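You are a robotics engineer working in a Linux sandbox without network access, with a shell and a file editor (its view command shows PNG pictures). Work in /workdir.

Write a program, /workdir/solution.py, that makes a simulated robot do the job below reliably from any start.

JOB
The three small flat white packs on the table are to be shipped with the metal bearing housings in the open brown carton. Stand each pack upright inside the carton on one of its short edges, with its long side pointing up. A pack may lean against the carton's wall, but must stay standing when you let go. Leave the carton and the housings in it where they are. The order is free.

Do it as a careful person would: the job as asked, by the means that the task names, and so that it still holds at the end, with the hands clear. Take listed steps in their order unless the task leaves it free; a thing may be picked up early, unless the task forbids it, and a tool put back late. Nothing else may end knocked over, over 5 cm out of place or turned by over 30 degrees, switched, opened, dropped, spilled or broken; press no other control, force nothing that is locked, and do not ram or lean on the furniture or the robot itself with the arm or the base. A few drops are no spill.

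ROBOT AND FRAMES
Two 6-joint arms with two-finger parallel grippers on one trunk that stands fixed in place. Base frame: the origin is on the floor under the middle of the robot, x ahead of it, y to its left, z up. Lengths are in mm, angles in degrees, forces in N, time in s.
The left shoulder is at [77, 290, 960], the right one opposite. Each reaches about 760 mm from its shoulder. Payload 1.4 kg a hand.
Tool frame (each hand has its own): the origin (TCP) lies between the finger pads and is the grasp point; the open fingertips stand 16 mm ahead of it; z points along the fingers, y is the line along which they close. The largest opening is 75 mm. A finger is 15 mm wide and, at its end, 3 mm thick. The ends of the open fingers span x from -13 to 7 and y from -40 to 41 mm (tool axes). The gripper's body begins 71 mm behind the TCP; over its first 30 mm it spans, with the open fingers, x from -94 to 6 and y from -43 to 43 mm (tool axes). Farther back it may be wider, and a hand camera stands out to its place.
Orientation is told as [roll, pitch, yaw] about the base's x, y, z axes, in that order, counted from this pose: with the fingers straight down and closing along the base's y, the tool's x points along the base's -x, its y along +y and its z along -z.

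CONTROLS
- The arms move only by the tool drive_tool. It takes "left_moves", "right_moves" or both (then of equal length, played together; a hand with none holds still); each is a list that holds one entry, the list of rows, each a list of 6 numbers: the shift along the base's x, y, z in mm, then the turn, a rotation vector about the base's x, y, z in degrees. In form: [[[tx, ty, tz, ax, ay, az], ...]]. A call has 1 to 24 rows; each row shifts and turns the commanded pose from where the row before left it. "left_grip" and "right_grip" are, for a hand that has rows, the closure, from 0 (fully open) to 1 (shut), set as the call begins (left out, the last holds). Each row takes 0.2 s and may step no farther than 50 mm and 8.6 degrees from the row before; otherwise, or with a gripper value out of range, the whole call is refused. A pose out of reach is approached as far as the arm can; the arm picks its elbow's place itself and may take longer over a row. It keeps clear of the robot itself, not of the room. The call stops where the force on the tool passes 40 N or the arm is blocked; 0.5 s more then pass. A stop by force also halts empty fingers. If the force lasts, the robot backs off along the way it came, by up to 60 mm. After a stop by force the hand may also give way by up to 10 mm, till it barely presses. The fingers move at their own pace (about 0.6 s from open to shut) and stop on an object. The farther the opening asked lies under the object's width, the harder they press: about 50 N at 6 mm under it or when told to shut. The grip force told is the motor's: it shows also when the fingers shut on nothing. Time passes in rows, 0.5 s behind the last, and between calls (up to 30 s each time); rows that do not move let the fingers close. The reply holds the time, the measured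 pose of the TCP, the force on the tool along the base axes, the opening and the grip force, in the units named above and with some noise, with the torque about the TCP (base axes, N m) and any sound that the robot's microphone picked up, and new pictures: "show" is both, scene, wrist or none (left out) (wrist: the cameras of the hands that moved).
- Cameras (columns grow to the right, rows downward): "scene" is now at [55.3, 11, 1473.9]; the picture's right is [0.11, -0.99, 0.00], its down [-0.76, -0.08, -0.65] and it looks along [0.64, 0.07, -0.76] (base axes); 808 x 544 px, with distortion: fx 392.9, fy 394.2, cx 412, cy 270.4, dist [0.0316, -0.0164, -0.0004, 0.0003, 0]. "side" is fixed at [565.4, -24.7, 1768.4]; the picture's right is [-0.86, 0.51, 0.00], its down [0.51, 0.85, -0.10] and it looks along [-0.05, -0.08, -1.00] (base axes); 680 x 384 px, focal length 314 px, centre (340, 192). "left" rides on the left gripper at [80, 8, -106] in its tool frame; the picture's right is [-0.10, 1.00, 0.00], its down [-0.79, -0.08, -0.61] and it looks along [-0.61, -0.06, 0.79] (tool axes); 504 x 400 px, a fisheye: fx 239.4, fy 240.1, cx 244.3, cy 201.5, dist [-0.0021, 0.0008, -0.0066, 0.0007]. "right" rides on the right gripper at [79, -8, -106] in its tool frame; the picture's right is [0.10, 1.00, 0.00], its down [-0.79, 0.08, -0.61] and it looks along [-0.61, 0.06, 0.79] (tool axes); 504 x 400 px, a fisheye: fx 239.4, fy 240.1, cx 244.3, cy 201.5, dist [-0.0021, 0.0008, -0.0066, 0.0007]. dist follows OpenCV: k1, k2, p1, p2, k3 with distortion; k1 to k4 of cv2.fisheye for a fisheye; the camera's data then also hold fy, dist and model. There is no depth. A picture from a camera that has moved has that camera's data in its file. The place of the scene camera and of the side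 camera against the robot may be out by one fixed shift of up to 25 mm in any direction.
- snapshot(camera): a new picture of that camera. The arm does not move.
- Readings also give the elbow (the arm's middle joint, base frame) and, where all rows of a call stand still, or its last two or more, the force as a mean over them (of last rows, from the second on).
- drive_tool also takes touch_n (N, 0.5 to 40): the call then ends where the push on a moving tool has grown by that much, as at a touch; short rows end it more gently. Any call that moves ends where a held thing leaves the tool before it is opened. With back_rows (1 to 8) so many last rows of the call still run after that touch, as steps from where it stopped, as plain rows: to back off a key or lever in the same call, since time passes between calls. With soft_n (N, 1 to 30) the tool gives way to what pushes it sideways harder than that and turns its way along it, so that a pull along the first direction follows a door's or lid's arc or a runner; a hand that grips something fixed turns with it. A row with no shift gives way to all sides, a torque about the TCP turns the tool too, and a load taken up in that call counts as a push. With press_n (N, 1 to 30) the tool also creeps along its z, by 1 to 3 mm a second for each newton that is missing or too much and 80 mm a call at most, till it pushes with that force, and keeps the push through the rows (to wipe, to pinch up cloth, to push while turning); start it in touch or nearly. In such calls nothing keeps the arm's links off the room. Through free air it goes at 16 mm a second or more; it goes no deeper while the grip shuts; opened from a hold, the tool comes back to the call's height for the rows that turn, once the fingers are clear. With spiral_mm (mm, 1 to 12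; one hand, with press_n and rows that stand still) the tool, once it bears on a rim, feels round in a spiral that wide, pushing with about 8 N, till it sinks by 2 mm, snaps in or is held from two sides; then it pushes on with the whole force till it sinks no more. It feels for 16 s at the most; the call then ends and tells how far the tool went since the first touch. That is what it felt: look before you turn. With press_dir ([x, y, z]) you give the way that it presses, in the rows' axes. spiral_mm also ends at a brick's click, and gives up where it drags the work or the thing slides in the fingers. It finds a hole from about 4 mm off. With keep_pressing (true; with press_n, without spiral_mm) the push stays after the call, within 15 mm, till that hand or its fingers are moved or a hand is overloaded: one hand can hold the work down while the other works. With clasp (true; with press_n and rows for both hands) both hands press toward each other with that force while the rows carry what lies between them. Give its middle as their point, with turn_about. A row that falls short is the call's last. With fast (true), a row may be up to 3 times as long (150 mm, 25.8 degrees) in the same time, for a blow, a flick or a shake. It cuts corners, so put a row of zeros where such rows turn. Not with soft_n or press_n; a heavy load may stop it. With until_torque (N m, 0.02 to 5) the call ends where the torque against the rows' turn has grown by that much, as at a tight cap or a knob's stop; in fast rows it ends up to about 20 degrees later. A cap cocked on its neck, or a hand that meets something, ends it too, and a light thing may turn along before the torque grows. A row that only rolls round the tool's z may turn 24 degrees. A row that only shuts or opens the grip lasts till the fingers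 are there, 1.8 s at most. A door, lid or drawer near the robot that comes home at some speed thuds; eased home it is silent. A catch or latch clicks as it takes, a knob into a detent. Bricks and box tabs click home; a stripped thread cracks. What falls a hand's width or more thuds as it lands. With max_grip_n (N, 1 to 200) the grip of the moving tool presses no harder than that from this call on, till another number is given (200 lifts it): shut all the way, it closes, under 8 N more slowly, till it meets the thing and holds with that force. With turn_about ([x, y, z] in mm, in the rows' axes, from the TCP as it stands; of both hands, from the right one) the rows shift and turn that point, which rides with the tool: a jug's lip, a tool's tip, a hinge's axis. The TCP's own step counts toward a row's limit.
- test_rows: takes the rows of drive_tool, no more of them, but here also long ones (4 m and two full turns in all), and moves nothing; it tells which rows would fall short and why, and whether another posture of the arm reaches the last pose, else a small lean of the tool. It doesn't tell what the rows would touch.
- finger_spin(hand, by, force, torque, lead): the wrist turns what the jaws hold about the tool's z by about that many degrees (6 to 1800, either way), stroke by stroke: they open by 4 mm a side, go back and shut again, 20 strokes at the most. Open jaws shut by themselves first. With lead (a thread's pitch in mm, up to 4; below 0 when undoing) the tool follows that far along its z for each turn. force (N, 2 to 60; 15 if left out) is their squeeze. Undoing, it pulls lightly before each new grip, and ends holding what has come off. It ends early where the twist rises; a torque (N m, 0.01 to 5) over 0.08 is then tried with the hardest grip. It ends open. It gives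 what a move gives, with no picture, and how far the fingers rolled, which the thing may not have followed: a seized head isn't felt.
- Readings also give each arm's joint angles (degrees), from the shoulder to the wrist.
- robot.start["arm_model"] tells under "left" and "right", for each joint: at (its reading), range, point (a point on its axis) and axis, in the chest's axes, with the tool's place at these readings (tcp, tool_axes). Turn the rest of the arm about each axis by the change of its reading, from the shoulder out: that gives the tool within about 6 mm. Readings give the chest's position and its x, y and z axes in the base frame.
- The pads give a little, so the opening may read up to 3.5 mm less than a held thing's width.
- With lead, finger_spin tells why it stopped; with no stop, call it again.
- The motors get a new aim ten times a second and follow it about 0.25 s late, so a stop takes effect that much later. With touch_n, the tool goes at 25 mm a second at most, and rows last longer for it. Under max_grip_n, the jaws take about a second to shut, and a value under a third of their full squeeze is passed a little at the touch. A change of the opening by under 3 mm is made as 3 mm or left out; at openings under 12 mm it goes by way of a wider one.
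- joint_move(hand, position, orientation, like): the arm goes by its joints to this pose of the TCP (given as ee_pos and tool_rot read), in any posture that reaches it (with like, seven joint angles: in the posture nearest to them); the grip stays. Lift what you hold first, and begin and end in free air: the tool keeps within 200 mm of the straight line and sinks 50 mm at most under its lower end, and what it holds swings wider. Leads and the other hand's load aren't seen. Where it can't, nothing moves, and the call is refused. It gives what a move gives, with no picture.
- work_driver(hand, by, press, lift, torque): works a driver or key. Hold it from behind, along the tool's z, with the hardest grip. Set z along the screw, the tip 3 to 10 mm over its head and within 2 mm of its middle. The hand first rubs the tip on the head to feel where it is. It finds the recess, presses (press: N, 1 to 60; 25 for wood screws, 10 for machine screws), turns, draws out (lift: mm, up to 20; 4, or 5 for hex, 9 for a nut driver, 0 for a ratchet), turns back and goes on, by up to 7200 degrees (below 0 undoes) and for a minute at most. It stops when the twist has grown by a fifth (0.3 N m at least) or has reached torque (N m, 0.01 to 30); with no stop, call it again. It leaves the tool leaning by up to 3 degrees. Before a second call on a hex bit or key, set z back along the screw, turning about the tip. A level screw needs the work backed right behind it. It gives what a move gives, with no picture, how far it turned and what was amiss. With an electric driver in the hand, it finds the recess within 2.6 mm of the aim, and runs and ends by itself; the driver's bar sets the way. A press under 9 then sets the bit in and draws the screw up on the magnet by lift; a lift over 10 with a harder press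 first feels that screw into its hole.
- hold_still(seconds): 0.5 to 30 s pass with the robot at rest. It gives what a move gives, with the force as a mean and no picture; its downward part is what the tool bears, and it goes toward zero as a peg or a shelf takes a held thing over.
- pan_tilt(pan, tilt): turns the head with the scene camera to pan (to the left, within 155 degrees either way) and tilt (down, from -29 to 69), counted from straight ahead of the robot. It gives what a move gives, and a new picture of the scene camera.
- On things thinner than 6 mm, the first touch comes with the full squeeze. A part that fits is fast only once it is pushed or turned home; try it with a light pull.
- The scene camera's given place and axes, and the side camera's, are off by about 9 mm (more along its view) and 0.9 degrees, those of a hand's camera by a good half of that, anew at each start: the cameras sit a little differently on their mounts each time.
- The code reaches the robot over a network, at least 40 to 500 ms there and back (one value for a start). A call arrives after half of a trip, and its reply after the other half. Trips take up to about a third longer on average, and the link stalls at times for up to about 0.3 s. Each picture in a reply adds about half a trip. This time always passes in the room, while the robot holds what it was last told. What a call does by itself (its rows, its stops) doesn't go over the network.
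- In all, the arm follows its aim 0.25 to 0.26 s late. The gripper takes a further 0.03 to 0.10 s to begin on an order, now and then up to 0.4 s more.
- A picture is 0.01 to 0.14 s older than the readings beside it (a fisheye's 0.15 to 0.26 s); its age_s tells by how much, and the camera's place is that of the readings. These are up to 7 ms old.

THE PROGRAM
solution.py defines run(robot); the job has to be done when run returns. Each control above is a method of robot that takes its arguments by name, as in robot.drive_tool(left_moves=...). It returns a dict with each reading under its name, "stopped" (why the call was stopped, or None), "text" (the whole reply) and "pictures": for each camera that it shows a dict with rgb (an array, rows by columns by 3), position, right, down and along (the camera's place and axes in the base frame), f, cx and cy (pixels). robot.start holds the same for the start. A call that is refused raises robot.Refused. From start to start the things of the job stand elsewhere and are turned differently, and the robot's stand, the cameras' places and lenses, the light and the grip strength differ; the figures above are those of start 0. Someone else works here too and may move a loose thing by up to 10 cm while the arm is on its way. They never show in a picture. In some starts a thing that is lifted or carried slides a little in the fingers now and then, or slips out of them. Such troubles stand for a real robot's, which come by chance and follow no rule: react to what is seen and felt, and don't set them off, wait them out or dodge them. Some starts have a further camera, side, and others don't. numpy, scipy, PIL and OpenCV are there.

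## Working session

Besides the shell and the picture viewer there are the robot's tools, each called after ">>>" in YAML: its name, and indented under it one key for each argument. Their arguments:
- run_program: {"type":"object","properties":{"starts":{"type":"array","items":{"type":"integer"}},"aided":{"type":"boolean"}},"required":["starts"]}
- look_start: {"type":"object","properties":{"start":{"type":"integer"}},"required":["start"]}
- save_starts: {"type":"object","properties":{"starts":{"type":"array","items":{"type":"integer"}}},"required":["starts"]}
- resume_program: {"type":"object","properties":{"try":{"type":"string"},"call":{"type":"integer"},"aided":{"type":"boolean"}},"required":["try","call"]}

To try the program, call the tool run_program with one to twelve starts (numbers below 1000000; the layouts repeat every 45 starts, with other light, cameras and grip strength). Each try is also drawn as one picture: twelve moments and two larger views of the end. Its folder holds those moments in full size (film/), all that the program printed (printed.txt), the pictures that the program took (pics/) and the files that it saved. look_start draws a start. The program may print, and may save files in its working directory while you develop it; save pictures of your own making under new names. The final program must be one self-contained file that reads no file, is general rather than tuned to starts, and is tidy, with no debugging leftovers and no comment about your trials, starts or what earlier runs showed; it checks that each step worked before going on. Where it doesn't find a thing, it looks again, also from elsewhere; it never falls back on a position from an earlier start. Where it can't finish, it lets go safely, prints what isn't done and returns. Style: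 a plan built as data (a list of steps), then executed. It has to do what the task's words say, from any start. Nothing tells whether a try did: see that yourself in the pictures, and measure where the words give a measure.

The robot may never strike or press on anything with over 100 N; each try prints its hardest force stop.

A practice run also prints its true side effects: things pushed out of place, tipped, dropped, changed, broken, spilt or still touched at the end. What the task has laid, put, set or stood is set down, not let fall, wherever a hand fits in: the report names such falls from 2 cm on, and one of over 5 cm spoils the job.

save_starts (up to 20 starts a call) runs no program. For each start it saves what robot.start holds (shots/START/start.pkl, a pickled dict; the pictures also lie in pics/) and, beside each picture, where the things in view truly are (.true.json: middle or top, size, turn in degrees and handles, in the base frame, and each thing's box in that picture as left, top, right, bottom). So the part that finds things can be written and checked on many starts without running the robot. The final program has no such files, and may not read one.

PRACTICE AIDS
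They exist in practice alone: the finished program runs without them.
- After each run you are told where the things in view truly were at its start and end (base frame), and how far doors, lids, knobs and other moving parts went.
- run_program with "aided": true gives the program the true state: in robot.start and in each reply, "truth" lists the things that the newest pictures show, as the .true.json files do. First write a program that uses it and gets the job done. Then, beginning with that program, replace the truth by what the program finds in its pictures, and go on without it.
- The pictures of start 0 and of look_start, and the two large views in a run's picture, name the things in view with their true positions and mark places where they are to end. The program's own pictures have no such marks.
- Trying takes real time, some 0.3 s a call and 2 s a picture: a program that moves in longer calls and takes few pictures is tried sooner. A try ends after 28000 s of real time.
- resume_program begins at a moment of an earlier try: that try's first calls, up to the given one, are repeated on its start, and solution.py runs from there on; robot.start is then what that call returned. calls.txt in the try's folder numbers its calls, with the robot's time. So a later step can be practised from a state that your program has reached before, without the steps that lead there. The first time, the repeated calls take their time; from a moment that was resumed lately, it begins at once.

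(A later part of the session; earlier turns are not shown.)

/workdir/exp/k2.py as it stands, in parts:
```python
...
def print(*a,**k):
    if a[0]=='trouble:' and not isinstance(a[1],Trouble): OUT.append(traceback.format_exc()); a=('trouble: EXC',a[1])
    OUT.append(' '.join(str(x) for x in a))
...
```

```bash
cd /workdir && md5sum solution.py && cat > ends.py <<'E'
import sys,glob,cv2,numpy as np
def frame(start,c,yaw,*packs):
    a=np.radians(yaw); R=np.array([[np.cos(a),np.sin(a)],[-np.sin(a),np.cos(a)]])
    out=[]
    for x,y,t in packs:
        u,v=R@(np.array([x,y])-c); side=69-abs(v)<109-abs(u)
        off=abs((t-yaw-(0 if side else 90)+90)%180-90)
        out.append(f"({u:4.0f},{v:4.0f}) wall gap {min(69-abs(v),109-abs(u)):2.0f} axis-vs-wall {off:2.0f}")
    print(start,' | '.join(out))
def sheet(run,starts,back=1):
    ims=[]
    for s in starts:
        fs=sorted((int(f.split('/')[-1].split('_')[0]),f) for f in glob.glob(f'runs/{run}_start{s}/pics/*.png') if f[-9:-4] in('_left','right'))
        im=cv2.imread(fs[-back][1])[:300,52:452]; im=(255*(im/255.)**0.55).astype('uint8')
        cv2.putText(im,str(s),(4,18),0,0.7,(0,255,255),2); ims.append(im)
    while len(ims)%4: ims.append(0*ims[0])
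    cv2.imwrite('v/a.png',np.vstack([np.hstack(ims[k:k+4]) for k in range(0,len(ims),4)]))
E
python - <<'E'
from ends import *
frame(312,(528,13),114,(505,-67,-161),(468,9,-161),(505,107,-161))
frame(313,(456,78),-8,(414,27,-64),(401,141,-64),(474,130,116))
frame(314,(404,133),-97,(342,87,35),(352,164,-145),(436,225,35))
frame(315,(642,-30),-21,(563,37,27),(639,-91,-153),(576,-70,-153))
frame(316,(521,-8),22,(548,62,-52),(462,30,-52),(514,-69,128))
frame(317,(484,-72),162,(427,-113,66),(464,-6,66),(501,-136,-114))
frame(318,(529,6),-16,(476,-35,26),(444,51,-154),(555,58,-154))
frame(319,(356,41),-101,(290,-2,-36),(394,130,144),(304,68,144))
frame(320,(453,16),119,(412,-26,-176),(376,37,4),(406,103,-176))
frame(321,(643,24),92,(581,75,174),(583,-19,-14),(644,125,-14))
frame(322,(622,28),-23,(537,88,-61),(624,92,-61),(578,-15,-61))
frame(323,(466,-30),-18,(408,-72,-49),(382,20,-49),(495,21,131))
sheet('063',range(312,324))
E
```

```text
2b8ba2f614c048ddd1da78e1bf2e3f84  solution.py
312 ( -64,  54) wall gap 15 axis-vs-wall 85 | (  21,  56) wall gap 13 axis-vs-wall 85 | (  95, -17) wall gap 14 axis-vs-wall  5
313 ( -34, -56) wall gap 13 axis-vs-wall 56 | ( -63,  55) wall gap 14 axis-vs-wall 56 | (  11,  54) wall gap 15 axis-vs-wall 56
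314 (  53, -56) wall gap 13 axis-vs-wall 48 | ( -24, -55) wall gap 14 axis-vs-wall 48 | ( -95,  21) wall gap 14 axis-vs-wall 42
315 ( -98,  34) wall gap 11 axis-vs-wall 42 | (  19, -58) wall gap 11 axis-vs-wall 48 | ( -47, -61) wall gap  8 axis-vs-wall 48
316 (  51,  55) wall gap 14 axis-vs-wall 74 | ( -40,  57) wall gap 12 axis-vs-wall 74 | ( -29, -54) wall gap 15 axis-vs-wall 74
317 (  42,  57) wall gap 12 axis-vs-wall 84 | (  39, -57) wall gap 12 axis-vs-wall 84 | ( -36,  56) wall gap 13 axis-vs-wall 84
318 ( -40, -54) wall gap 15 axis-vs-wall 42 | ( -94,  20) wall gap 15 axis-vs-wall 48 | (  11,  57) wall gap 12 axis-vs-wall 42
319 (  55, -57) wall gap 12 axis-vs-wall 65 | ( -95,  20) wall gap 14 axis-vs-wall 25 | ( -17, -56) wall gap 13 axis-vs-wall 65
320 ( -17,  56) wall gap 13 axis-vs-wall 65 | (  56,  57) wall gap 12 axis-vs-wall 65 | (  99,  -1) wall gap 10 axis-vs-wall 25
321 (  53,  60) wall gap  9 axis-vs-wall 82 | ( -41,  61) wall gap  8 axis-vs-wall 74 | ( 101,  -5) wall gap  8 axis-vs-wall 16
322 (-102,  22) wall gap  7 axis-vs-wall 52 | ( -23,  60) wall gap  9 axis-vs-wall 38 | ( -24, -57) wall gap 12 axis-vs-wall 38
323 ( -42, -58) wall gap 11 axis-vs-wall 31 | ( -95,  22) wall gap 14 axis-vs-wall 59 | (  12,  57) wall gap 12 axis-vs-wall 31
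```

View /workdir/v/a.png

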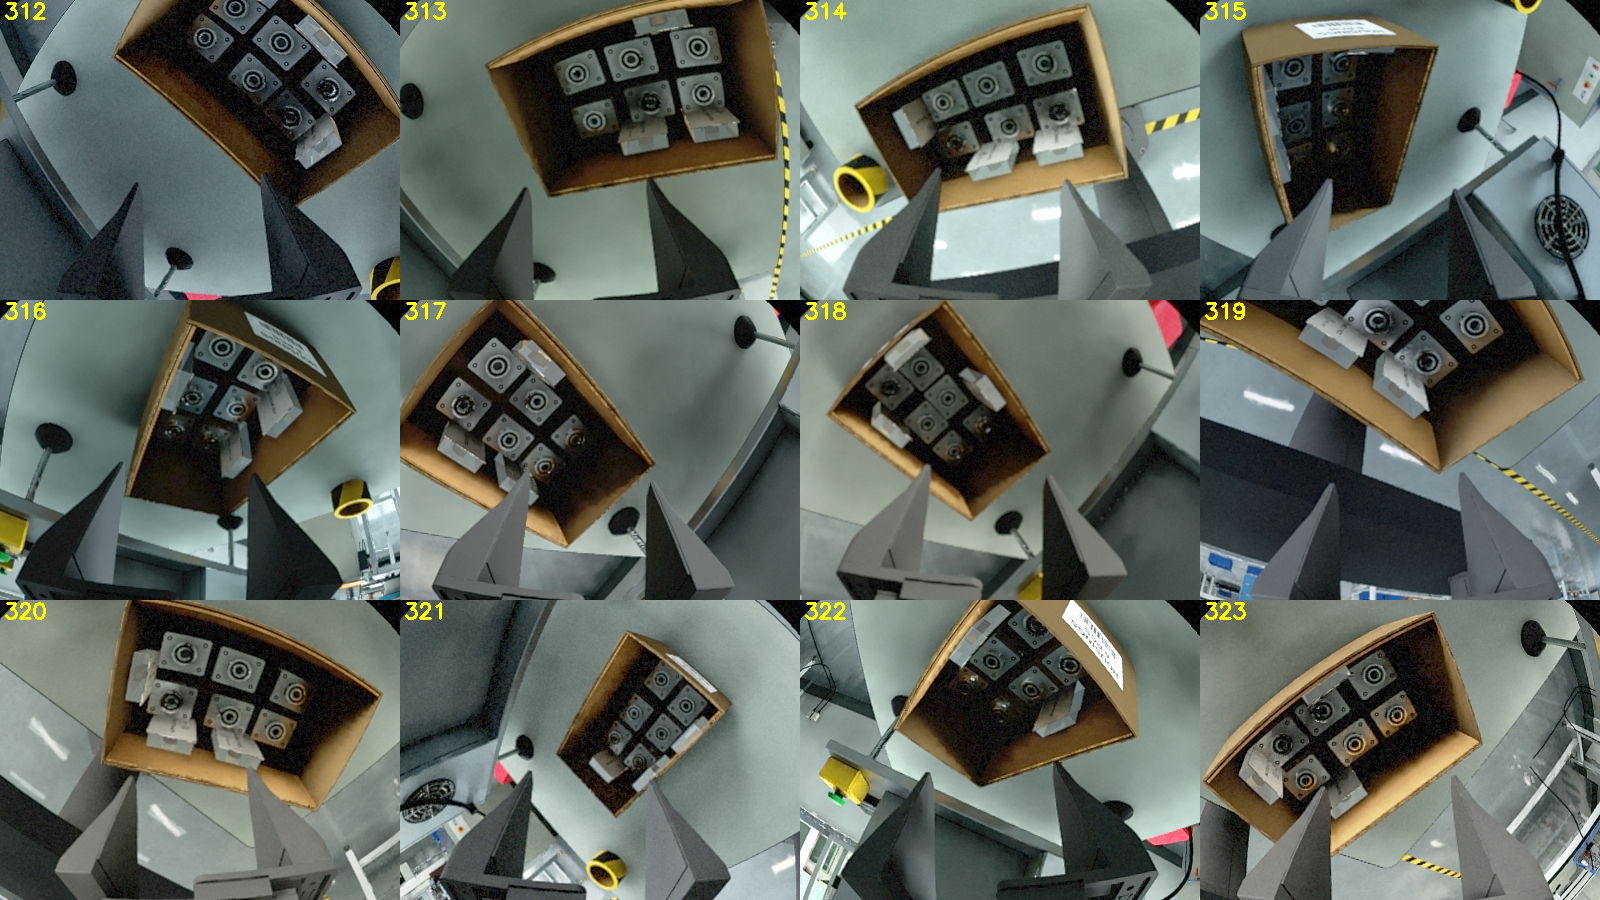

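>>> run_program:
  starts: [324,325,326,327,328,329,330,331,332,333,334,335]
  aided: false

```text
start 324: the program ran to its end; ended at 355 s after 190 calls; force stops 0; side effects: none; picture: runs/064_start324/film.png
truly, at the start (base frame, mm): blister pack middle [434.0, -185.0, 758.0], turned -161.0 degrees; housing carton top [500.0, 22.0, 753.0], turned 101.0 degrees; blister pack middle [646.0, 175.0, 758.0], turned -66.0 degrees; blister pack middle [492.0, 270.0, 758.0], turned -177.0 degrees; bearing in the bearing housing middle [457.0, 78.0, 776.0], slid to 0.0 (shut 0.0, open 7.0); bearing housing middle [457.0, 78.0, 763.0], turned 100.0 degrees; bearing in the bearing housing middle [515.0, 89.0, 776.0], slid to 0.0 (shut 0.0, open 7.0); bearing housing middle [515.0, 89.0, 763.0], turned 103.0 degrees; open carton middle [500.0, 22.0, 806.0], turned 101.0 degrees; bearing in the bearing housing middle [474.0, 13.0, 776.0], slid to 0.0 (shut 0.0, open 7.0); bearing housing middle [474.0, 13.0, 763.0], turned 102.0 degrees; bearing in the bearing housing middle [526.0, 30.0, 776.0], slid to 0.0 (shut 0.0, open 7.0); bearing housing middle [526.0, 30.0, 763.0], turned 101.0 degrees; roll of hazard tape middle [484.0, 375.0, 774.0], turned -90.0 degrees; bearing in the bearing housing middle [486.0, -46.0, 776.0], slid to 0.0 (shut 0.0, open 7.0); bearing housing middle [486.0, -46.0, 763.0], turned 101.0 degrees
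truly, at the end (base frame, mm): blister pack middle [460.0, -41.0, 788.0], turned -176.0 degrees; housing carton top [500.0, 22.0, 753.0], turned 101.0 degrees; blister pack middle [443.0, 28.0, 788.0], turned 4.0 degrees; blister pack middle [470.0, 113.0, 788.0], turned -176.0 degrees; roll of hazard tape middle [484.0, 375.0, 774.0], turned -90.0 degrees
truly, parts that move: bearing in the bearing housing slides from 0 (shut) to 7 (open) mm: 0 at the start, 0 to 0 on the way, 0 at the end
look for a pack that was lost over the carton
survey the table
orient the left arm
orient the right arm
survey the table
look for hidden packs
confirm that the next place is free
grip the pack with the right hand
turn the pack upright
stand the pack in the carton
check that the pack stands
confirm that the next place is free
grip the pack with the left hand
turn the pack upright
stand the pack in the carton
check that the pack stands
confirm that the next place is free
grip the pack with the left hand
turn the pack upright
stand the pack in the carton
check that the pack stands
check that the pack stands
check that the pack stands
park the left arm
park the right arm

start 325: the program ran to its end; ended at 438 s after 215 calls; force stops 0; side effects: none; picture: runs/064_start325/film.png
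truly, at the start (base frame, mm): blister pack middle [515.0, -207.0, 758.0], turned -128.0 degrees; housing carton top [578.0, -23.0, 753.0], turned 32.0 degrees; blister pack middle [599.0, 211.0, 758.0], turned 168.0 degrees; blister pack middle [494.0, 226.0, 758.0], turned -19.0 degrees; roll of hazard tape middle [431.0, 375.0, 774.0], turned -90.0 degrees; bearing in the bearing housing middle [510.0, -33.0, 776.0], slid to 0.0 (shut 0.0, open 7.0); bearing housing middle [510.0, -33.0, 763.0], turned 32.0 degrees; bearing in the bearing housing middle [561.0, -2.0, 776.0], slid to 0.0 (shut 0.0, open 7.0); bearing housing middle [561.0, -2.0, 763.0], turned 32.0 degrees; open carton middle [578.0, -23.0, 806.0], turned 32.0 degrees; bearing in the bearing housing middle [616.0, 37.0, 776.0], slid to 0.0 (shut 0.0, open 7.0); bearing housing middle [616.0, 37.0, 763.0], turned 31.0 degrees; bearing in the bearing housing middle [533.0, -80.0, 776.0], slid to 0.0 (shut 0.0, open 7.0); bearing housing middle [533.0, -80.0, 763.0], turned 30.0 degrees; bearing in the bearing housing middle [595.0, -45.0, 776.0], slid to 0.0 (shut 0.0, open 7.0); bearing housing middle [595.0, -45.0, 763.0], turned 32.0 degrees
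truly, at the end (base frame, mm): blister pack middle [515.0, 4.0, 788.0], turned -145.0 degrees; housing carton top [578.0, -23.0, 753.0], turned 32.0 degrees; blister pack middle [509.0, -101.0, 788.0], turned -145.0 degrees; blister pack middle [576.0, -89.0, 788.0], turned 35.0 degrees; roll of hazard tape middle [431.0, 375.0, 774.0], turned -90.0 degrees
truly, parts that move: bearing in the bearing housing slides from 0 (shut) to 7 (open) mm: 0 at the start, 0 to 0 on the way, 0 at the end; servo press left start button slides from 0 (shut) to 5 (open) mm: -0 at the start, -0 to -0 on the way, -0 at the end
look for a pack that was lost over the carton
survey the table
orient the left arm
orient the right arm
survey the table
look for hidden packs
confirm that the next place is free
grip the pack with the right hand
turn the pack upright
stand the pack in the carton
check that the pack stands
confirm that the next place is free
grip the pack with the left hand
turn the pack upright
stand the pack in the carton
check that the pack stands
confirm that the next place is free
draw the pack nearer
grip the pack with the right hand
turn the pack upright
stand the pack in the carton
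check that the pack stands
check that the pack stands
check that the pack stands
park the left arm
park the right arm

start 326: the program ran to its end; ended at 441 s after 246 calls; force stops 0; side effects: none; picture: runs/064_start326/film.png
truly, at the start (base frame, mm): blister pack middle [636.0, -196.0, 758.0], turned 88.0 degrees; housing carton top [568.0, -21.0, 753.0], turned 20.0 degrees; blister pack middle [760.0, 200.0, 758.0], turned -90.0 degrees; blister pack middle [578.0, 175.0, 758.0], turned 30.0 degrees; roll of hazard tape middle [565.0, 375.0, 774.0], turned -90.0 degrees; bearing in the bearing housing middle [499.0, -17.0, 776.0], slid to 0.0 (shut 0.0, open 7.0); bearing housing middle [499.0, -17.0, 763.0], turned 20.0 degrees; bearing in the bearing housing middle [555.0, 3.0, 776.0], slid to 0.0 (shut 0.0, open 7.0); bearing housing middle [555.0, 3.0, 763.0], turned 20.0 degrees; open carton middle [568.0, -21.0, 806.0], turned 20.0 degrees; bearing in the bearing housing middle [512.0, -68.0, 776.0], slid to 0.0 (shut 0.0, open 7.0); bearing in the bearing housing middle [618.0, 29.0, 776.0], slid to 0.0 (shut 0.0, open 7.0); bearing housing middle [512.0, -68.0, 763.0], turned 18.0 degrees; bearing housing middle [618.0, 29.0, 763.0], turned 19.0 degrees; bearing in the bearing housing middle [580.0, -46.0, 776.0], slid to 0.0 (shut 0.0, open 7.0); bearing housing middle [580.0, -46.0, 763.0], turned 20.0 degrees
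truly, at the end (base frame, mm): blister pack middle [470.0, -35.0, 788.0], turned -15.0 degrees; housing carton top [568.0, -21.0, 753.0], turned 20.0 degrees; blister pack middle [525.0, 23.0, 788.0], turned -15.0 degrees; blister pack middle [594.0, -73.0, 788.0], turned -15.0 degrees; roll of hazard tape middle [565.0, 375.0, 774.0], turned -90.0 degrees
truly, parts that move: bearing in the bearing housing slides from 0 (shut) to 7 (open) mm: 0 at the start, 0 to 0 on the way, 0 at the end
look for a pack that was lost over the carton
survey the table
orient the left arm
orient the right arm
survey the table
look for hidden packs
confirm that the next place is free
grip the pack with the right hand
trouble: the right hand does not see the pack where it was
look for a pack that was lost over the carton
survey the table
look for hidden packs
confirm that the next place is free
grip the pack with the right hand
turn the pack upright
stand the pack in the carton
check that the pack stands
confirm that the next place is free
trouble: a pack stands too near the place that was meant for the next one
look for a pack that was lost over the carton
survey the table
look for hidden packs
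confirm that the next place is free
draw the pack nearer
grip the pack with the right hand
turn the pack upright
stand the pack in the carton
check that the pack stands
confirm that the next place is free
draw the pack nearer
grip the pack with the left hand
turn the pack upright
stand the pack in the carton
check that the pack stands
check that the pack stands
check that the pack stands
park the left arm
park the right arm

start 327: the program ran to its end; ended at 370 s after 216 calls; force stops 0; side effects: none; picture: runs/064_start327/film.png
truly, at the start (base frame, mm): blister pack middle [626.0, -180.0, 758.0], turned -102.0 degrees; housing carton top [485.0, 36.0, 753.0], turned 28.0 degrees; blister pack middle [652.0, 314.0, 758.0], turned -132.0 degrees; blister pack middle [467.0, 210.0, 758.0], turned -155.0 degrees; bearing in the bearing housing middle [416.0, 30.0, 776.0], slid to 0.0 (shut 0.0, open 7.0); bearing in the bearing housing middle [469.0, 58.0, 776.0], slid to 0.0 (shut 0.0, open 7.0); bearing housing middle [416.0, 30.0, 763.0], turned 28.0 degrees; bearing housing middle [469.0, 58.0, 763.0], turned 29.0 degrees; roll of hazard tape middle [450.0, 375.0, 774.0], turned -90.0 degrees; open carton middle [485.0, 36.0, 806.0], turned 28.0 degrees; bearing in the bearing housing middle [526.0, 93.0, 776.0], slid to 0.0 (shut 0.0, open 7.0); bearing housing middle [526.0, 93.0, 763.0], turned 27.0 degrees; bearing in the bearing housing middle [437.0, -19.0, 776.0], slid to 0.0 (shut 0.0, open 7.0); bearing in the bearing housing middle [500.0, 13.0, 776.0], slid to 0.0 (shut 0.0, open 7.0); bearing housing middle [437.0, -19.0, 763.0], turned 26.0 degrees; bearing housing middle [500.0, 13.0, 763.0], turned 28.0 degrees
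truly, at the end (base frame, mm): blister pack middle [476.0, -32.0, 788.0], turned 156.0 degrees; housing carton top [485.0, 36.0, 753.0], turned 28.0 degrees; blister pack middle [474.0, 92.0, 788.0], turned 156.0 degrees; blister pack middle [403.0, 55.0, 788.0], turned 156.0 degrees; roll of hazard tape middle [450.0, 375.0, 774.0], turned -90.0 degrees
truly, parts that move: bearing in the bearing housing slides from 0 (shut) to 7 (open) mm: 0 at the start, 0 to 0 on the way, 0 at the end; servo press left start button slides from 0 (shut) to 5 (open) mm: -0 at the start, -0 to -0 on the way, -0 at the end
look for a pack that was lost over the carton
survey the table
orient the left arm
orient the right arm
survey the table
look for hidden packs
confirm that the next place is free
grip the pack with the left hand
trouble: the pack slipped out of the fingers
look for a pack that was lost over the carton
survey the table
look for hidden packs
confirm that the next place is free
grip the pack with the left hand
turn the pack upright
stand the pack in the carton
check that the pack stands
confirm that the next place is free
trouble: a pack stands too near the place that was meant for the next one
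look for a pack that was lost over the carton
survey the table
look for hidden packs
confirm that the next place is free
grip the pack with the right hand
turn the pack upright
stand the pack in the carton
check that the pack stands
confirm that the next place is free
grip the pack with the left hand
turn the pack upright
stand the pack in the carton
check that the pack stands
check that the pack stands
check that the pack stands
park the left arm
park the right arm

start 328: the program ran to its end; ended at 1185 s after 544 calls; force stops 0; side effects: none; picture: runs/064_start328/film.png
truly, at the start (base frame, mm): blister pack middle [413.0, -135.0, 758.0], turned -59.0 degrees; housing carton top [625.0, 22.0, 753.0], turned -89.0 degrees; blister pack middle [687.0, 193.0, 758.0], turned 20.0 degrees; blister pack middle [535.0, 326.0, 758.0], turned 98.0 degrees; roll of hazard tape middle [460.0, 425.0, 774.0], turned -90.0 degrees; bearing in the bearing housing middle [599.0, 90.0, 776.0], slid to 0.0 (shut 0.0, open 7.0); bearing housing middle [599.0, 90.0, 763.0], turned -91.0 degrees; bearing in the bearing housing middle [598.0, 18.0, 776.0], slid to 0.0 (shut 0.0, open 7.0); bearing housing middle [598.0, 18.0, 763.0], turned -89.0 degrees; bearing in the bearing housing middle [651.0, 86.0, 776.0], slid to 0.0 (shut 0.0, open 7.0); open carton middle [625.0, 22.0, 806.0], turned -89.0 degrees; bearing housing middle [651.0, 86.0, 763.0], turned -89.0 degrees; bearing in the bearing housing middle [598.0, -42.0, 776.0], slid to 0.0 (shut 0.0, open 7.0); bearing in the bearing housing middle [652.0, 26.0, 776.0], slid to 0.0 (shut 0.0, open 7.0); bearing housing middle [598.0, -42.0, 763.0], turned -88.0 degrees; bearing housing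 middle [652.0, 26.0, 763.0], turned -88.0 degrees
truly, at the end (base frame, mm): blister pack middle [566.0, -25.0, 788.0], turned 25.0 degrees; housing carton top [626.0, 22.0, 753.0], turned -89.0 degrees; blister pack middle [570.0, 59.0, 788.0], turned 25.0 degrees; blister pack middle [642.0, -78.0, 788.0], turned -155.0 degrees; roll of hazard tape middle [460.0, 425.0, 774.0], turned -90.0 degrees
truly, parts that move: bearing in the bearing housing slides from 0 (shut) to 7 (open) mm: 0 at the start, 0 to 0 on the way, 0 at the end; servo press left start button slides from 0 (shut) to 5 (open) mm: -0 at the start, -0 to -0 on the way, -0 at the end
p the pack with the left hand
turn the pack upright
trouble: the pack does not hang in the fingers as it should
look for a pack that was lost over the carton
survey the table
look for hidden packs
confirm that the next place is free
lay the pack down for the right hand
grip the pack with the right hand
turn the pack upright
stand the pack in the carton
check that the pack stands
trouble: no pack is seen standing where it was put
look for a pack that was lost over the carton
survey the table
look for hidden packs
confirm that the next place is free
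draw the pack nearer
grip the pack with the left hand
turn the pack upright
stand the pack in the carton
check that the pack stands
confirm that the next place is free
grip the pack with the left hand
turn the pack upright
trouble: the pack does not hang in the fingers as it should
look for a pack that was lost over the carton
survey the table
look for hidden packs
confirm that the next place is free
lay the pack down for the right hand
grip the pack with the right hand
turn the pack upright
stand the pack in the carton
trouble: the right hand is held up on its way into the carton
look for a pack that was lost over the carton
survey the table
look for hidden packs
confirm that the next place is free
turn the pack upright
stand the pack in the carton
trouble: the right hand is held up on its way into the carton
look for a pack that was lost over the carton
survey the table
look for hidden packs
confirm that the next place is free
turn the pack upright
stand the pack in the carton
check that the pack stands
check that the pack stands
look for a pack that was lost over the carton
survey the table
look for hidden packs
check that the pack stands
check that the pack stands
look for a pack that was lost over the carton
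survey the table
look for hidden packs
confirm that the next place is free
grip the pack with the right hand
trouble: the right hand does not see the pack where it was
look for a pack that was lost over the carton
survey the table
look for hidden packs
check that the pack stands
check that the pack stands
look for a pack that was lost over the carton
survey the table
look for hidden packs
check that the pack stands
trouble: no pack is seen standing where it was put
look for a pack that was lost over the carton
survey the table
look for hidden packs
check that the pack stands
check that the pack stands
park the left arm
park the right arm
not done: 1 of the 3 packs not seen standing upright in the carton

start 329: the program ran to its end; ended at 349 s after 204 calls; force stops 0; side effects: none; picture: runs/064_start329/film.png
truly, at the start (base frame, mm): blister pack middle [619.0, -251.0, 758.0], turned -18.0 degrees; housing carton top [500.0, -53.0, 753.0], turned -45.0 degrees; blister pack middle [636.0, 150.0, 758.0], turned -90.0 degrees; blister pack middle [458.0, 138.0, 758.0], turned -108.0 degrees; bearing in the bearing housing middle [474.0, 11.0, 776.0], slid to 0.0 (shut 0.0, open 7.0); bearing in the bearing housing middle [433.0, -23.0, 776.0], slid to 0.0 (shut 0.0, open 7.0); bearing housing middle [474.0, 11.0, 763.0], turned -44.0 degrees; roll of hazard tape middle [441.0, 325.0, 774.0], turned -90.0 degrees; bearing housing middle [433.0, -23.0, 763.0], turned -47.0 degrees; open carton middle [500.0, -53.0, 806.0], turned -45.0 degrees; bearing in the bearing housing middle [517.0, -31.0, 776.0], slid to 0.0 (shut 0.0, open 7.0); bearing housing middle [517.0, -31.0, 763.0], turned -44.0 degrees; bearing in the bearing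 housing middle [483.0, -74.0, 776.0], slid to 0.0 (shut 0.0, open 7.0); bearing housing middle [483.0, -74.0, 763.0], turned -44.0 degrees; bearing in the bearing housing middle [567.0, -76.0, 776.0], slid to 0.0 (shut 0.0, open 7.0); bearing housing middle [567.0, -76.0, 763.0], turned -46.0 degrees
truly, at the end (base frame, mm): blister pack middle [445.0, 29.0, 788.0], turned -71.0 degrees; housing carton top [500.0, -53.0, 753.0], turned -44.0 degrees; blister pack middle [511.0, 13.0, 788.0], turned -71.0 degrees; blister pack middle [439.0, -70.0, 788.0], turned -71.0 degrees; roll of hazard tape middle [441.0, 325.0, 774.0], turned -90.0 degrees
truly, parts that move: bearing in the bearing housing slides from 0 (shut) to 7 (open) mm: 0 at the start, 0 to 0 on the way, 0 at the end; servo press left start button slides from 0 (shut) to 5 (open) mm: -0 at the start, -0 to -0 on the way, -0 at the end
look for a pack that was lost over the carton
survey the table
orient the left arm
orient the right arm
survey the table
look for hidden packs
confirm that the next place is free
grip the pack with the left hand
turn the pack upright
stand the pack in the carton
check that the pack stands
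confirm that the next place is free
grip the pack with the right hand
turn the pack upright
stand the pack in the carton
check that the pack stands
confirm that the next place is free
draw the pack nearer
grip the pack with the left hand
turn the pack upright
stand the pack in the carton
check that the pack stands
check that the pack stands
check that the pack stands
park the left arm
park the right arm

start 330: the program ran to its end; ended at 620 s after 310 calls; force stops 0; side effects: none; picture: runs/064_start330/film.png
truly, at the start (base frame, mm): blister pack middle [418.0, -121.0, 758.0], turned -109.0 degrees; housing carton top [551.0, 105.0, 753.0], turned -44.0 degrees; blister pack middle [591.0, 368.0, 758.0], turned -138.0 degrees; blister pack middle [467.0, 364.0, 758.0], turned -91.0 degrees; roll of hazard tape middle [405.0, 473.0, 774.0], turned -90.0 degrees; bearing in the bearing housing middle [484.0, 134.0, 776.0], slid to 0.0 (shut 0.0, open 7.0); bearing housing middle [484.0, 134.0, 763.0], turned -46.0 degrees; bearing in the bearing housing middle [524.0, 169.0, 776.0], slid to 0.0 (shut 0.0, open 7.0); bearing housing middle [524.0, 169.0, 763.0], turned -44.0 degrees; open carton middle [551.0, 105.0, 806.0], turned -44.0 degrees; bearing in the bearing housing middle [534.0, 83.0, 776.0], slid to 0.0 (shut 0.0, open 7.0); bearing in the bearing housing middle [567.0, 127.0, 776.0], slid to 0.0 (shut 0.0, open 7.0); bearing housing middle [534.0, 83.0, 763.0], turned -44.0 degrees; bearing housing middle [567.0, 127.0, 763.0], turned -43.0 degrees; bearing in the bearing housing middle [577.0, 41.0, 776.0], slid to 0.0 (shut 0.0, open 7.0)
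truly, at the end (base frame, mm): blister pack middle [580.0, 152.0, 788.0], turned -83.0 degrees; housing carton top [551.0, 105.0, 753.0], turned -44.0 degrees; blister pack middle [495.0, 187.0, 788.0], turned 97.0 degrees; blister pack middle [524.0, 56.0, 788.0], turned 97.0 degrees; roll of hazard tape middle [405.0, 473.0, 774.0], turned -90.0 degrees; bearing in the bearing housing middle [525.0, 168.0, 776.0], slid to 0.0 (shut 0.0, open 7.0); bearing in the bearing housing middle [484.0, 134.0, 776.0], slid to 0.0 (shut 0.0, open 7.0); bearing housing middle [525.0, 168.0, 763.0], turned -44.0 degrees; bearing housing middle [484.0, 134.0, 763.0], turned -46.0 degrees
truly, parts that move: bearing in the bearing housing slides from 0 (shut) to 7 (open) mm: 0 at the start, 0 to 0 on the way, 0 at the end
look for a pack that was lost over the carton
survey the table
orient the left arm
orient the right arm
survey the table
look for hidden packs
confirm that the next place is free
grip the pack with the left hand
trouble: the left hand does not see the pack where it was
look for a pack that was lost over the carton
survey the table
look for hidden packs
confirm that the next place is free
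draw the pack nearer
grip the pack with the left hand
turn the pack upright
stand the pack in the carton
trouble: the pack does not hang in the fingers as it should
look for a pack that was lost over the carton
survey the table
look for hidden packs
confirm that the next place is free
lay the pack down for the left hand
grip the pack with the left hand
turn the pack upright
stand the pack in the carton
check that the pack stands
confirm that the next place is free
draw the pack nearer
grip the pack with the left hand
turn the pack upright
trouble: the pack slipped out of the fingers
look for a pack that was lost over the carton
survey the table
look for hidden packs
confirm that the next place is free
grip the pack with the left hand
turn the pack upright
stand the pack in the carton
check that the pack stands
confirm that the next place is free
draw the pack nearer
grip the pack with the left hand
turn the pack upright
stand the pack in the carton
check that the pack stands
check that the pack stands
check that the pack stands
park the left arm
park the right arm

start 331: the program ran to its end; ended at 571 s after 298 calls; force stops 0; side effects: none; picture: runs/064_start331/film.png
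truly, at the start (base frame, mm): blister pack middle [701.0, -260.0, 758.0], turned 162.0 degrees; housing carton top [638.0, -90.0, 753.0], turned -167.0 degrees; blister pack middle [754.0, 150.0, 758.0], turned -90.0 degrees; blister pack middle [664.0, 243.0, 758.0], turned -83.0 degrees; roll of hazard tape middle [559.0, 325.0, 774.0], turned -90.0 degrees; bearing in the bearing housing middle [570.0, -78.0, 776.0], slid to 0.0 (shut 0.0, open 7.0); bearing housing middle [570.0, -78.0, 763.0], turned -165.0 degrees; bearing in the bearing housing middle [629.0, -64.0, 776.0], slid to 0.0 (shut 0.0, open 7.0); bearing housing middle [629.0, -64.0, 763.0], turned -166.0 degrees; open carton middle [638.0, -90.0, 806.0], turned -167.0 degrees; bearing in the bearing housing middle [583.0, -135.0, 776.0], slid to 0.0 (shut 0.0, open 7.0); bearing housing middle [583.0, -135.0, 763.0], turned -168.0 degrees
truly, at the end (base frame, mm): blister pack middle [606.0, -40.0, 788.0], turned -164.0 degrees; housing carton top [640.0, -90.0, 753.0], turned -167.0 degrees; blister pack middle [627.0, -152.0, 788.0], turned -164.0 degrees; blister pack middle [540.0, -100.0, 788.0], turned -164.0 degrees; roll of hazard tape middle [559.0, 325.0, 774.0], turned -90.0 degrees
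truly, parts that move: bearing in the bearing housing slides from 0 (shut) to 7 (open) mm: 0 at the start, 0 to 0 on the way, 0 at the end; servo press left start button slides from 0 (shut) to 5 (open) mm: -0 at the start, -0 to -0 on the way, -0 at the end
look for a pack that was lost over the carton
survey the table
orient the left arm
trouble: the left hand's camera does not find the carton
look for a pack that was lost over the carton
survey the table
orient the left arm
orient the right arm
survey the table
look for hidden packs
confirm that the next place is free
grip the pack with the right hand
turn the pack upright
stand the pack in the carton
check that the pack stands
confirm that the next place is free
draw the pack nearer
grip the pack with the right hand
turn the pack upright
trouble: the pack slipped out of the fingers
look for a pack that was lost over the carton
survey the table
look for hidden packs
confirm that the next place is free
draw the pack nearer
grip the pack with the right hand
turn the pack upright
stand the pack in the carton
check that the pack stands
confirm that the next place is free
draw the pack nearer
grip the pack with the right hand
turn the pack upright
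stand the pack in the carton
check that the pack stands
check that the pack stands
check that the pack stands
park the left arm
park the right arm

start 332: the program ran to its end; ended at 347 s after 199 calls; force stops 0; side effects: none; picture: runs/064_start332/film.png
truly, at the start (base frame, mm): blister pack middle [437.0, -239.0, 758.0], turned 174.0 degrees; housing carton top [358.0, -24.0, 753.0], turned 17.0 degrees; blister pack middle [479.0, 175.0, 758.0], turned -16.0 degrees; blister pack middle [375.0, 136.0, 758.0], turned 23.0 degrees; roll of hazard tape middle [273.0, 325.0, 774.0], turned -90.0 degrees; bearing in the bearing housing middle [410.0, 24.0, 776.0], slid to 0.0 (shut 0.0, open 7.0); bearing in the bearing housing middle [347.0, 1.0, 776.0], slid to 0.0 (shut 0.0, open 7.0); bearing housing middle [410.0, 24.0, 763.0], turned 16.0 degrees; bearing housing middle [347.0, 1.0, 763.0], turned 17.0 degrees; open carton middle [358.0, -24.0, 806.0], turned 17.0 degrees; bearing in the bearing housing middle [289.0, -16.0, 776.0], slid to 0.0 (shut 0.0, open 7.0); bearing housing middle [289.0, -16.0, 763.0], turned 17.0 degrees; bearing in the bearing housing middle [427.0, -33.0, 776.0], slid to 0.0 (shut 0.0, open 7.0); bearing in the bearing housing middle [369.0, -49.0, 776.0], slid to 0.0 (shut 0.0, open 7.0); bearing housing middle [427.0, -33.0, 763.0], turned 18.0 degrees; bearing housing middle [369.0, -49.0, 763.0], turned 17.0 degrees
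truly, at the end (base frame, mm): blister pack middle [402.0, -70.0, 788.0], turned 132.0 degrees; housing carton top [358.0, -24.0, 753.0], turned 17.0 degrees; blister pack middle [292.0, 15.0, 788.0], turned -48.0 degrees; blister pack middle [326.0, -93.0, 788.0], turned -48.0 degrees; roll of hazard tape middle [273.0, 325.0, 774.0], turned -90.0 degrees; bearing in the bearing housing middle [299.0, -68.0, 776.0], slid to 0.0 (shut 0.0, open 7.0); bearing housing middle [299.0, -68.0, 763.0], turned 15.0 degrees
truly, parts that move: bearing in the bearing housing slides from 0 (shut) to 7 (open) mm: 0 at the start, 0 to 0 on the way, 0 at the end
look for a pack that was lost over the carton
survey the table
orient the left arm
orient the right arm
survey the table
look for hidden packs
confirm that the next place is free
grip the pack with the left hand
turn the pack upright
stand the pack in the carton
check that the pack stands
confirm that the next place is free
grip the pack with the right hand
turn the pack upright
stand the pack in the carton
check that the pack stands
confirm that the next place is free
trouble: a pack stands too near the place that was meant for the next one
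look for a pack that was lost over the carton
survey the table
look for hidden packs
confirm that the next place is free
grip the pack with the right hand
trouble: the right hand does not see the pack where it was
look for a pack that was lost over the carton
survey the table
look for hidden packs
confirm that the next place is free
grip the pack with the right hand
turn the pack upright
stand the pack in the carton
check that the pack stands
check that the pack stands
check that the pack stands
park the left arm
park the right arm

start 333: the program ran to its end; ended at 512 s after 274 calls; force stops 0; side effects: none; picture: runs/064_start333/film.png
truly, at the start (base frame, mm): blister pack middle [577.0, -204.0, 758.0], turned -119.0 degrees; housing carton top [532.0, -9.0, 753.0], turned -150.0 degrees; blister pack middle [594.0, 228.0, 758.0], turned -131.0 degrees; blister pack middle [440.0, 169.0, 758.0], turned 68.0 degrees; roll of hazard tape middle [482.0, 375.0, 774.0], turned -90.0 degrees; bearing in the bearing housing middle [463.0, -17.0, 776.0], slid to 0.0 (shut 0.0, open 7.0); bearing in the bearing housing middle [516.0, 13.0, 776.0], slid to 0.0 (shut 0.0, open 7.0); bearing housing middle [463.0, -17.0, 763.0], turned -148.0 degrees; bearing housing middle [516.0, 13.0, 763.0], turned -150.0 degrees; open carton middle [532.0, -9.0, 806.0], turned -150.0 degrees; bearing in the bearing housing middle [579.0, 47.0, 776.0], slid to 0.0 (shut 0.0, open 7.0); bearing housing middle [579.0, 47.0, 763.0], turned -152.0 degrees; bearing in the bearing housing middle [492.0, -68.0, 776.0], slid to 0.0 (shut 0.0, open 7.0); bearing in the bearing housing middle [549.0, -31.0, 776.0], slid to 0.0 (shut 0.0, open 7.0); bearing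 housing middle [492.0, -68.0, 763.0], turned -151.0 degrees; bearing housing middle [549.0, -31.0, 763.0], turned -149.0 degrees
truly, at the end (base frame, mm): blister pack middle [532.0, 53.0, 788.0], turned 108.0 degrees; housing carton top [532.0, -9.0, 753.0], turned -150.0 degrees; blister pack middle [459.0, 12.0, 788.0], turned 108.0 degrees; blister pack middle [566.0, -52.0, 788.0], turned -72.0 degrees; roll of hazard tape middle [482.0, 375.0, 774.0], turned -90.0 degrees
truly, parts that move: bearing in the bearing housing slides from 0 (shut) to 7 (open) mm: 0 at the start, 0 to 0 on the way, 0 at the end; servo press left start button slides from 0 (shut) to 5 (open) mm: -0 at the start, -0 to -0 on the way, -0 at the end
look for a pack that was lost over the carton
survey the table
orient the left arm
orient the right arm
survey the table
look for hidden packs
confirm that the next place is free
grip the pack with the right hand
trouble: the right hand does not see the pack where it was
look for a pack that was lost over the carton
survey the table
look for hidden packs
confirm that the next place is free
grip the pack with the left hand
turn the pack upright
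stand the pack in the carton
check that the pack stands
confirm that the next place is free
draw the pack nearer
grip the pack with the right hand
turn the pack upright
stand the pack in the carton
check that the pack stands
confirm that the next place is free
trouble: a pack stands too near the place that was meant for the next one
look for a pack that was lost over the carton
survey the table
look for hidden packs
confirm that the next place is free
draw the pack nearer
grip the pack with the right hand
turn the pack upright
stand the pack in the carton
check that the pack stands
check that the pack stands
check that the pack stands
park the left arm
park the right arm

start 334: the program ran to its end; ended at 380 s after 227 calls; force stops 0; side effects: none; picture: runs/064_start334/film.png
truly, at the start (base frame, mm): blister pack middle [403.0, -226.0, 758.0], turned 164.0 degrees; housing carton top [449.0, -35.0, 753.0], turned -46.0 degrees; blister pack middle [547.0, 264.0, 758.0], turned -142.0 degrees; blister pack middle [430.0, 146.0, 758.0], turned -174.0 degrees; bearing in the bearing housing middle [424.0, 29.0, 776.0], slid to 0.0 (shut 0.0, open 7.0); bearing in the bearing housing middle [383.0, -3.0, 776.0], slid to 0.0 (shut 0.0, open 7.0); bearing housing middle [424.0, 29.0, 763.0], turned -46.0 degrees; bearing housing middle [383.0, -3.0, 763.0], turned -48.0 degrees; roll of hazard tape middle [350.0, 325.0, 774.0], turned -90.0 degrees; open carton middle [449.0, -35.0, 806.0], turned -46.0 degrees; bearing in the bearing housing middle [466.0, -13.0, 776.0], slid to 0.0 (shut 0.0, open 7.0); bearing in the bearing housing middle [432.0, -56.0, 776.0], slid to 0.0 (shut 0.0, open 7.0); bearing housing middle [466.0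, -13.0, 763.0], turned -45.0 degrees; bearing housing middle [432.0, -56.0, 763.0], turned -46.0 degrees; bearing in the bearing housing middle [516.0, -59.0, 776.0], slid to 0.0 (shut 0.0, open 7.0); bearing in the bearing housing middle [473.0, -100.0, 776.0], slid to 0.0 (shut 0.0, open 7.0)
truly, at the end (base frame, mm): blister pack middle [454.0, 43.0, 788.0], turned 177.0 degrees; housing carton top [449.0, -35.0, 753.0], turned -46.0 degrees; blister pack middle [397.0, -60.0, 788.0], turned 177.0 degrees; blister pack middle [449.0, -113.0, 788.0], turned 177.0 degrees; roll of hazard tape middle [350.0, 325.0, 774.0], turned -90.0 degrees
truly, parts that move: bearing in the bearing housing slides from 0 (shut) to 7 (open) mm: 0 at the start, 0 to 0 on the way, 0 at the end
look for a pack that was lost over the carton
survey the table
orient the left arm
orient the right arm
survey the table
look for hidden packs
confirm that the next place is free
grip the pack with the left hand
turn the pack upright
stand the pack in the carton
check that the pack stands
confirm that the next place is free
grip the pack with the left hand
turn the pack upright
stand the pack in the carton
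check that the pack stands
confirm that the next place is free
draw the pack nearer
grip the pack with the right hand
turn the pack upright
stand the pack in the carton
check that the pack stands
check that the pack stands
check that the pack stands
park the left arm
park the right arm

start 335: the program ran to its end; ended at 379 s after 213 calls; force stops 0; side effects: none; picture: runs/064_start335/film.png
truly, at the start (base frame, mm): blister pack middle [438.0, -253.0, 758.0], turned 177.0 degrees; housing carton top [576.0, -65.0, 753.0], turned 123.0 degrees; blister pack middle [632.0, 207.0, 758.0], turned 76.0 degrees; blister pack middle [497.0, 187.0, 758.0], turned -104.0 degrees; roll of hazard tape middle [411.0, 325.0, 774.0], turned -90.0 degrees; bearing in the bearing housing middle [515.0, -29.0, 776.0], slid to 0.0 (shut 0.0, open 7.0); bearing housing middle [515.0, -29.0, 763.0], turned 122.0 degrees; bearing in the bearing housing middle [565.0, 3.0, 776.0], slid to 0.0 (shut 0.0, open 7.0); bearing housing middle [565.0, 3.0, 763.0], turned 125.0 degrees; open carton middle [576.0, -65.0, 806.0], turned 123.0 degrees; bearing in the bearing housing middle [555.0, -83.0, 776.0], slid to 0.0 (shut 0.0, open 7.0); bearing in the bearing housing middle [597.0, -48.0, 776.0], slid to 0.0 (shut 0.0, open 7.0); bearing housing middle [555.0, -83.0, 763.0], turned 124.0 degrees; bearing housing middle [597.0, -48.0, 763.0], turned 123.0 degrees; bearing in the bearing housing middle [588.0, -133.0, 776.0], slid to 0.0 (shut 0.0, open 7.0); bearing housing middle [588.0, -133.0, 763.0], turned 123.0 degrees
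truly, at the end (base frame, mm): blister pack middle [556.0, -143.0, 788.0], turned -151.0 degrees; housing carton top [575.0, -64.0, 753.0], turned 123.0 degrees; blister pack middle [536.0, 24.0, 788.0], turned 29.0 degrees; blister pack middle [518.0, -83.0, 788.0], turned 29.0 degrees; roll of hazard tape middle [411.0, 325.0, 774.0], turned -90.0 degrees
truly, parts that move: bearing in the bearing housing slides from 0 (shut) to 7 (open) mm: 0 at the start, 0 to 0 on the way, 0 at the end; servo press left start button slides from 0 (shut) to 5 (open) mm: -0 at the start, -0 to -0 on the way, -0 at the end
look for a pack that was lost over the carton
survey the table
orient the left arm
orient the right arm
survey the table
look for hidden packs
confirm that the next place is free
grip the pack with the right hand
turn the pack upright
stand the pack in the carton
check that the pack stands
confirm that the next place is free
trouble: a pack stands too near the place that was meant for the next one
look for a pack that was lost over the carton
survey the table
look for hidden packs
confirm that the next place is free
grip the pack with the left hand
turn the pack upright
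stand the pack in the carton
check that the pack stands
confirm that the next place is free
draw the pack nearer
grip the pack with the right hand
turn the pack upright
stand the pack in the carton
check that the pack stands
check that the pack stands
check that the pack stands
park the left arm
park the right arm
```

```bash
cd /workdir && python - <<'E'
from ends import *
frame(324,(500,22),101,(460,-41,-176),(443,28,4),(470,113,-176))
frame(325,(578,-23),32,(515,4,-145),(509,-101,-145),(576,-89,35))
frame(326,(568,-21),20,(470,-35,-15),(525,23,-15),(594,-73,-15))
frame(327,(485,36),28,(476,-32,156),(474,92,156),(403,55,156))
frame(328,(626,22),-89,(566,-25,25),(570,59,25),(642,-78,-155))
frame(329,(500,-53),-44,(445,29,-71),(511,13,-71),(439,-70,-71))
frame(330,(551,105),-44,(580,152,-83),(495,187,97),(524,56,97))
frame(331,(640,-90),-167,(606,-40,-164),(627,-152,-164),(540,-100,-164))
frame(332,(358,-24),17,(402,-70,132),(292,15,-48),(326,-93,-48))
frame(333,(532,-9),-150,(532,53,108),(459,12,108),(566,-52,-72))
frame(334,(449,-35),-46,(454,43,177),(397,-60,177),(449,-113,177))
frame(335,(575,-64),123,(556,-143,-151),(536,24,29),(518,-83,29))
ims=[]
for s,backs in ((325,(1,3,5,6)),(328,(1,3,7,9)),(331,(1,3,5,6))):
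    fs=sorted((int(f.split('/')[-1].split('_')[0]),f) for f in glob.glob(f'runs/064_start{s}/pics/*.png') if f[-9:-4] in('_left','right'))
    for b in backs:
        im=cv2.imread(fs[-b][1])[:300,52:452]; im=(255*(im/255.)**0.5).astype('uint8')
        cv2.putText(im,f"{s}/{fs[-b][0]}",(4,18),0,0.6,(0,255,255),2); ims.append(im)
cv2.imwrite('v/a.png',np.vstack([np.hstack(ims[k:k+4]) for k in range(0,len(ims),4)]))
E
```

```text
324 ( -54,  51) wall gap 18 axis-vs-wall 83 | (  17,  55) wall gap 14 axis-vs-wall 83 | (  95,  12) wall gap 14 axis-vs-wall  7
325 ( -39,  56) wall gap 13 axis-vs-wall  3 | (-100, -30) wall gap  9 axis-vs-wall 87 | ( -37, -55) wall gap 14 axis-vs-wall  3
326 ( -97,  20) wall gap 12 axis-vs-wall 55 | ( -25,  56) wall gap 13 axis-vs-wall 35 | (   7, -58) wall gap 11 axis-vs-wall 35
327 ( -40, -56) wall gap 13 axis-vs-wall 52 | (  17,  55) wall gap 14 axis-vs-wall 52 | ( -63,  55) wall gap 14 axis-vs-wall 52
328 (  46, -61) wall gap  8 axis-vs-wall 66 | ( -38, -55) wall gap 14 axis-vs-wall 66 | ( 100,  14) wall gap  9 axis-vs-wall 24
329 ( -97,  21) wall gap 12 axis-vs-wall 63 | ( -38,  55) wall gap 14 axis-vs-wall 27 | ( -32, -55) wall gap 14 axis-vs-wall 27
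330 ( -12,  54) wall gap 15 axis-vs-wall 39 | ( -97,  20) wall gap 12 axis-vs-wall 51 | (  15, -54) wall gap 15 axis-vs-wall 39
331 (  22, -56) wall gap 13 axis-vs-wall  3 | (  27,  57) wall gap 12 axis-vs-wall  3 | ( 100, -13) wall gap  9 axis-vs-wall 87
332 (  29, -57) wall gap 12 axis-vs-wall 65 | ( -52,  57) wall gap 12 axis-vs-wall 65 | ( -51, -57) wall gap 12 axis-vs-wall 65
333 ( -31, -54) wall gap 15 axis-vs-wall 78 | (  53, -55) wall gap 14 axis-vs-wall 78 | (  -8,  54) wall gap 15 axis-vs-wall 78
334 ( -53,  58) wall gap 11 axis-vs-wall 43 | ( -18, -55) wall gap 14 axis-vs-wall 43 | (  56, -54) wall gap 15 axis-vs-wall 43
335 ( -56,  59) wall gap 10 axis-vs-wall 86 | (  95, -15) wall gap 14 axis-vs-wall  4 | (  15,  58) wall gap 11 axis-vs-wall 86
```

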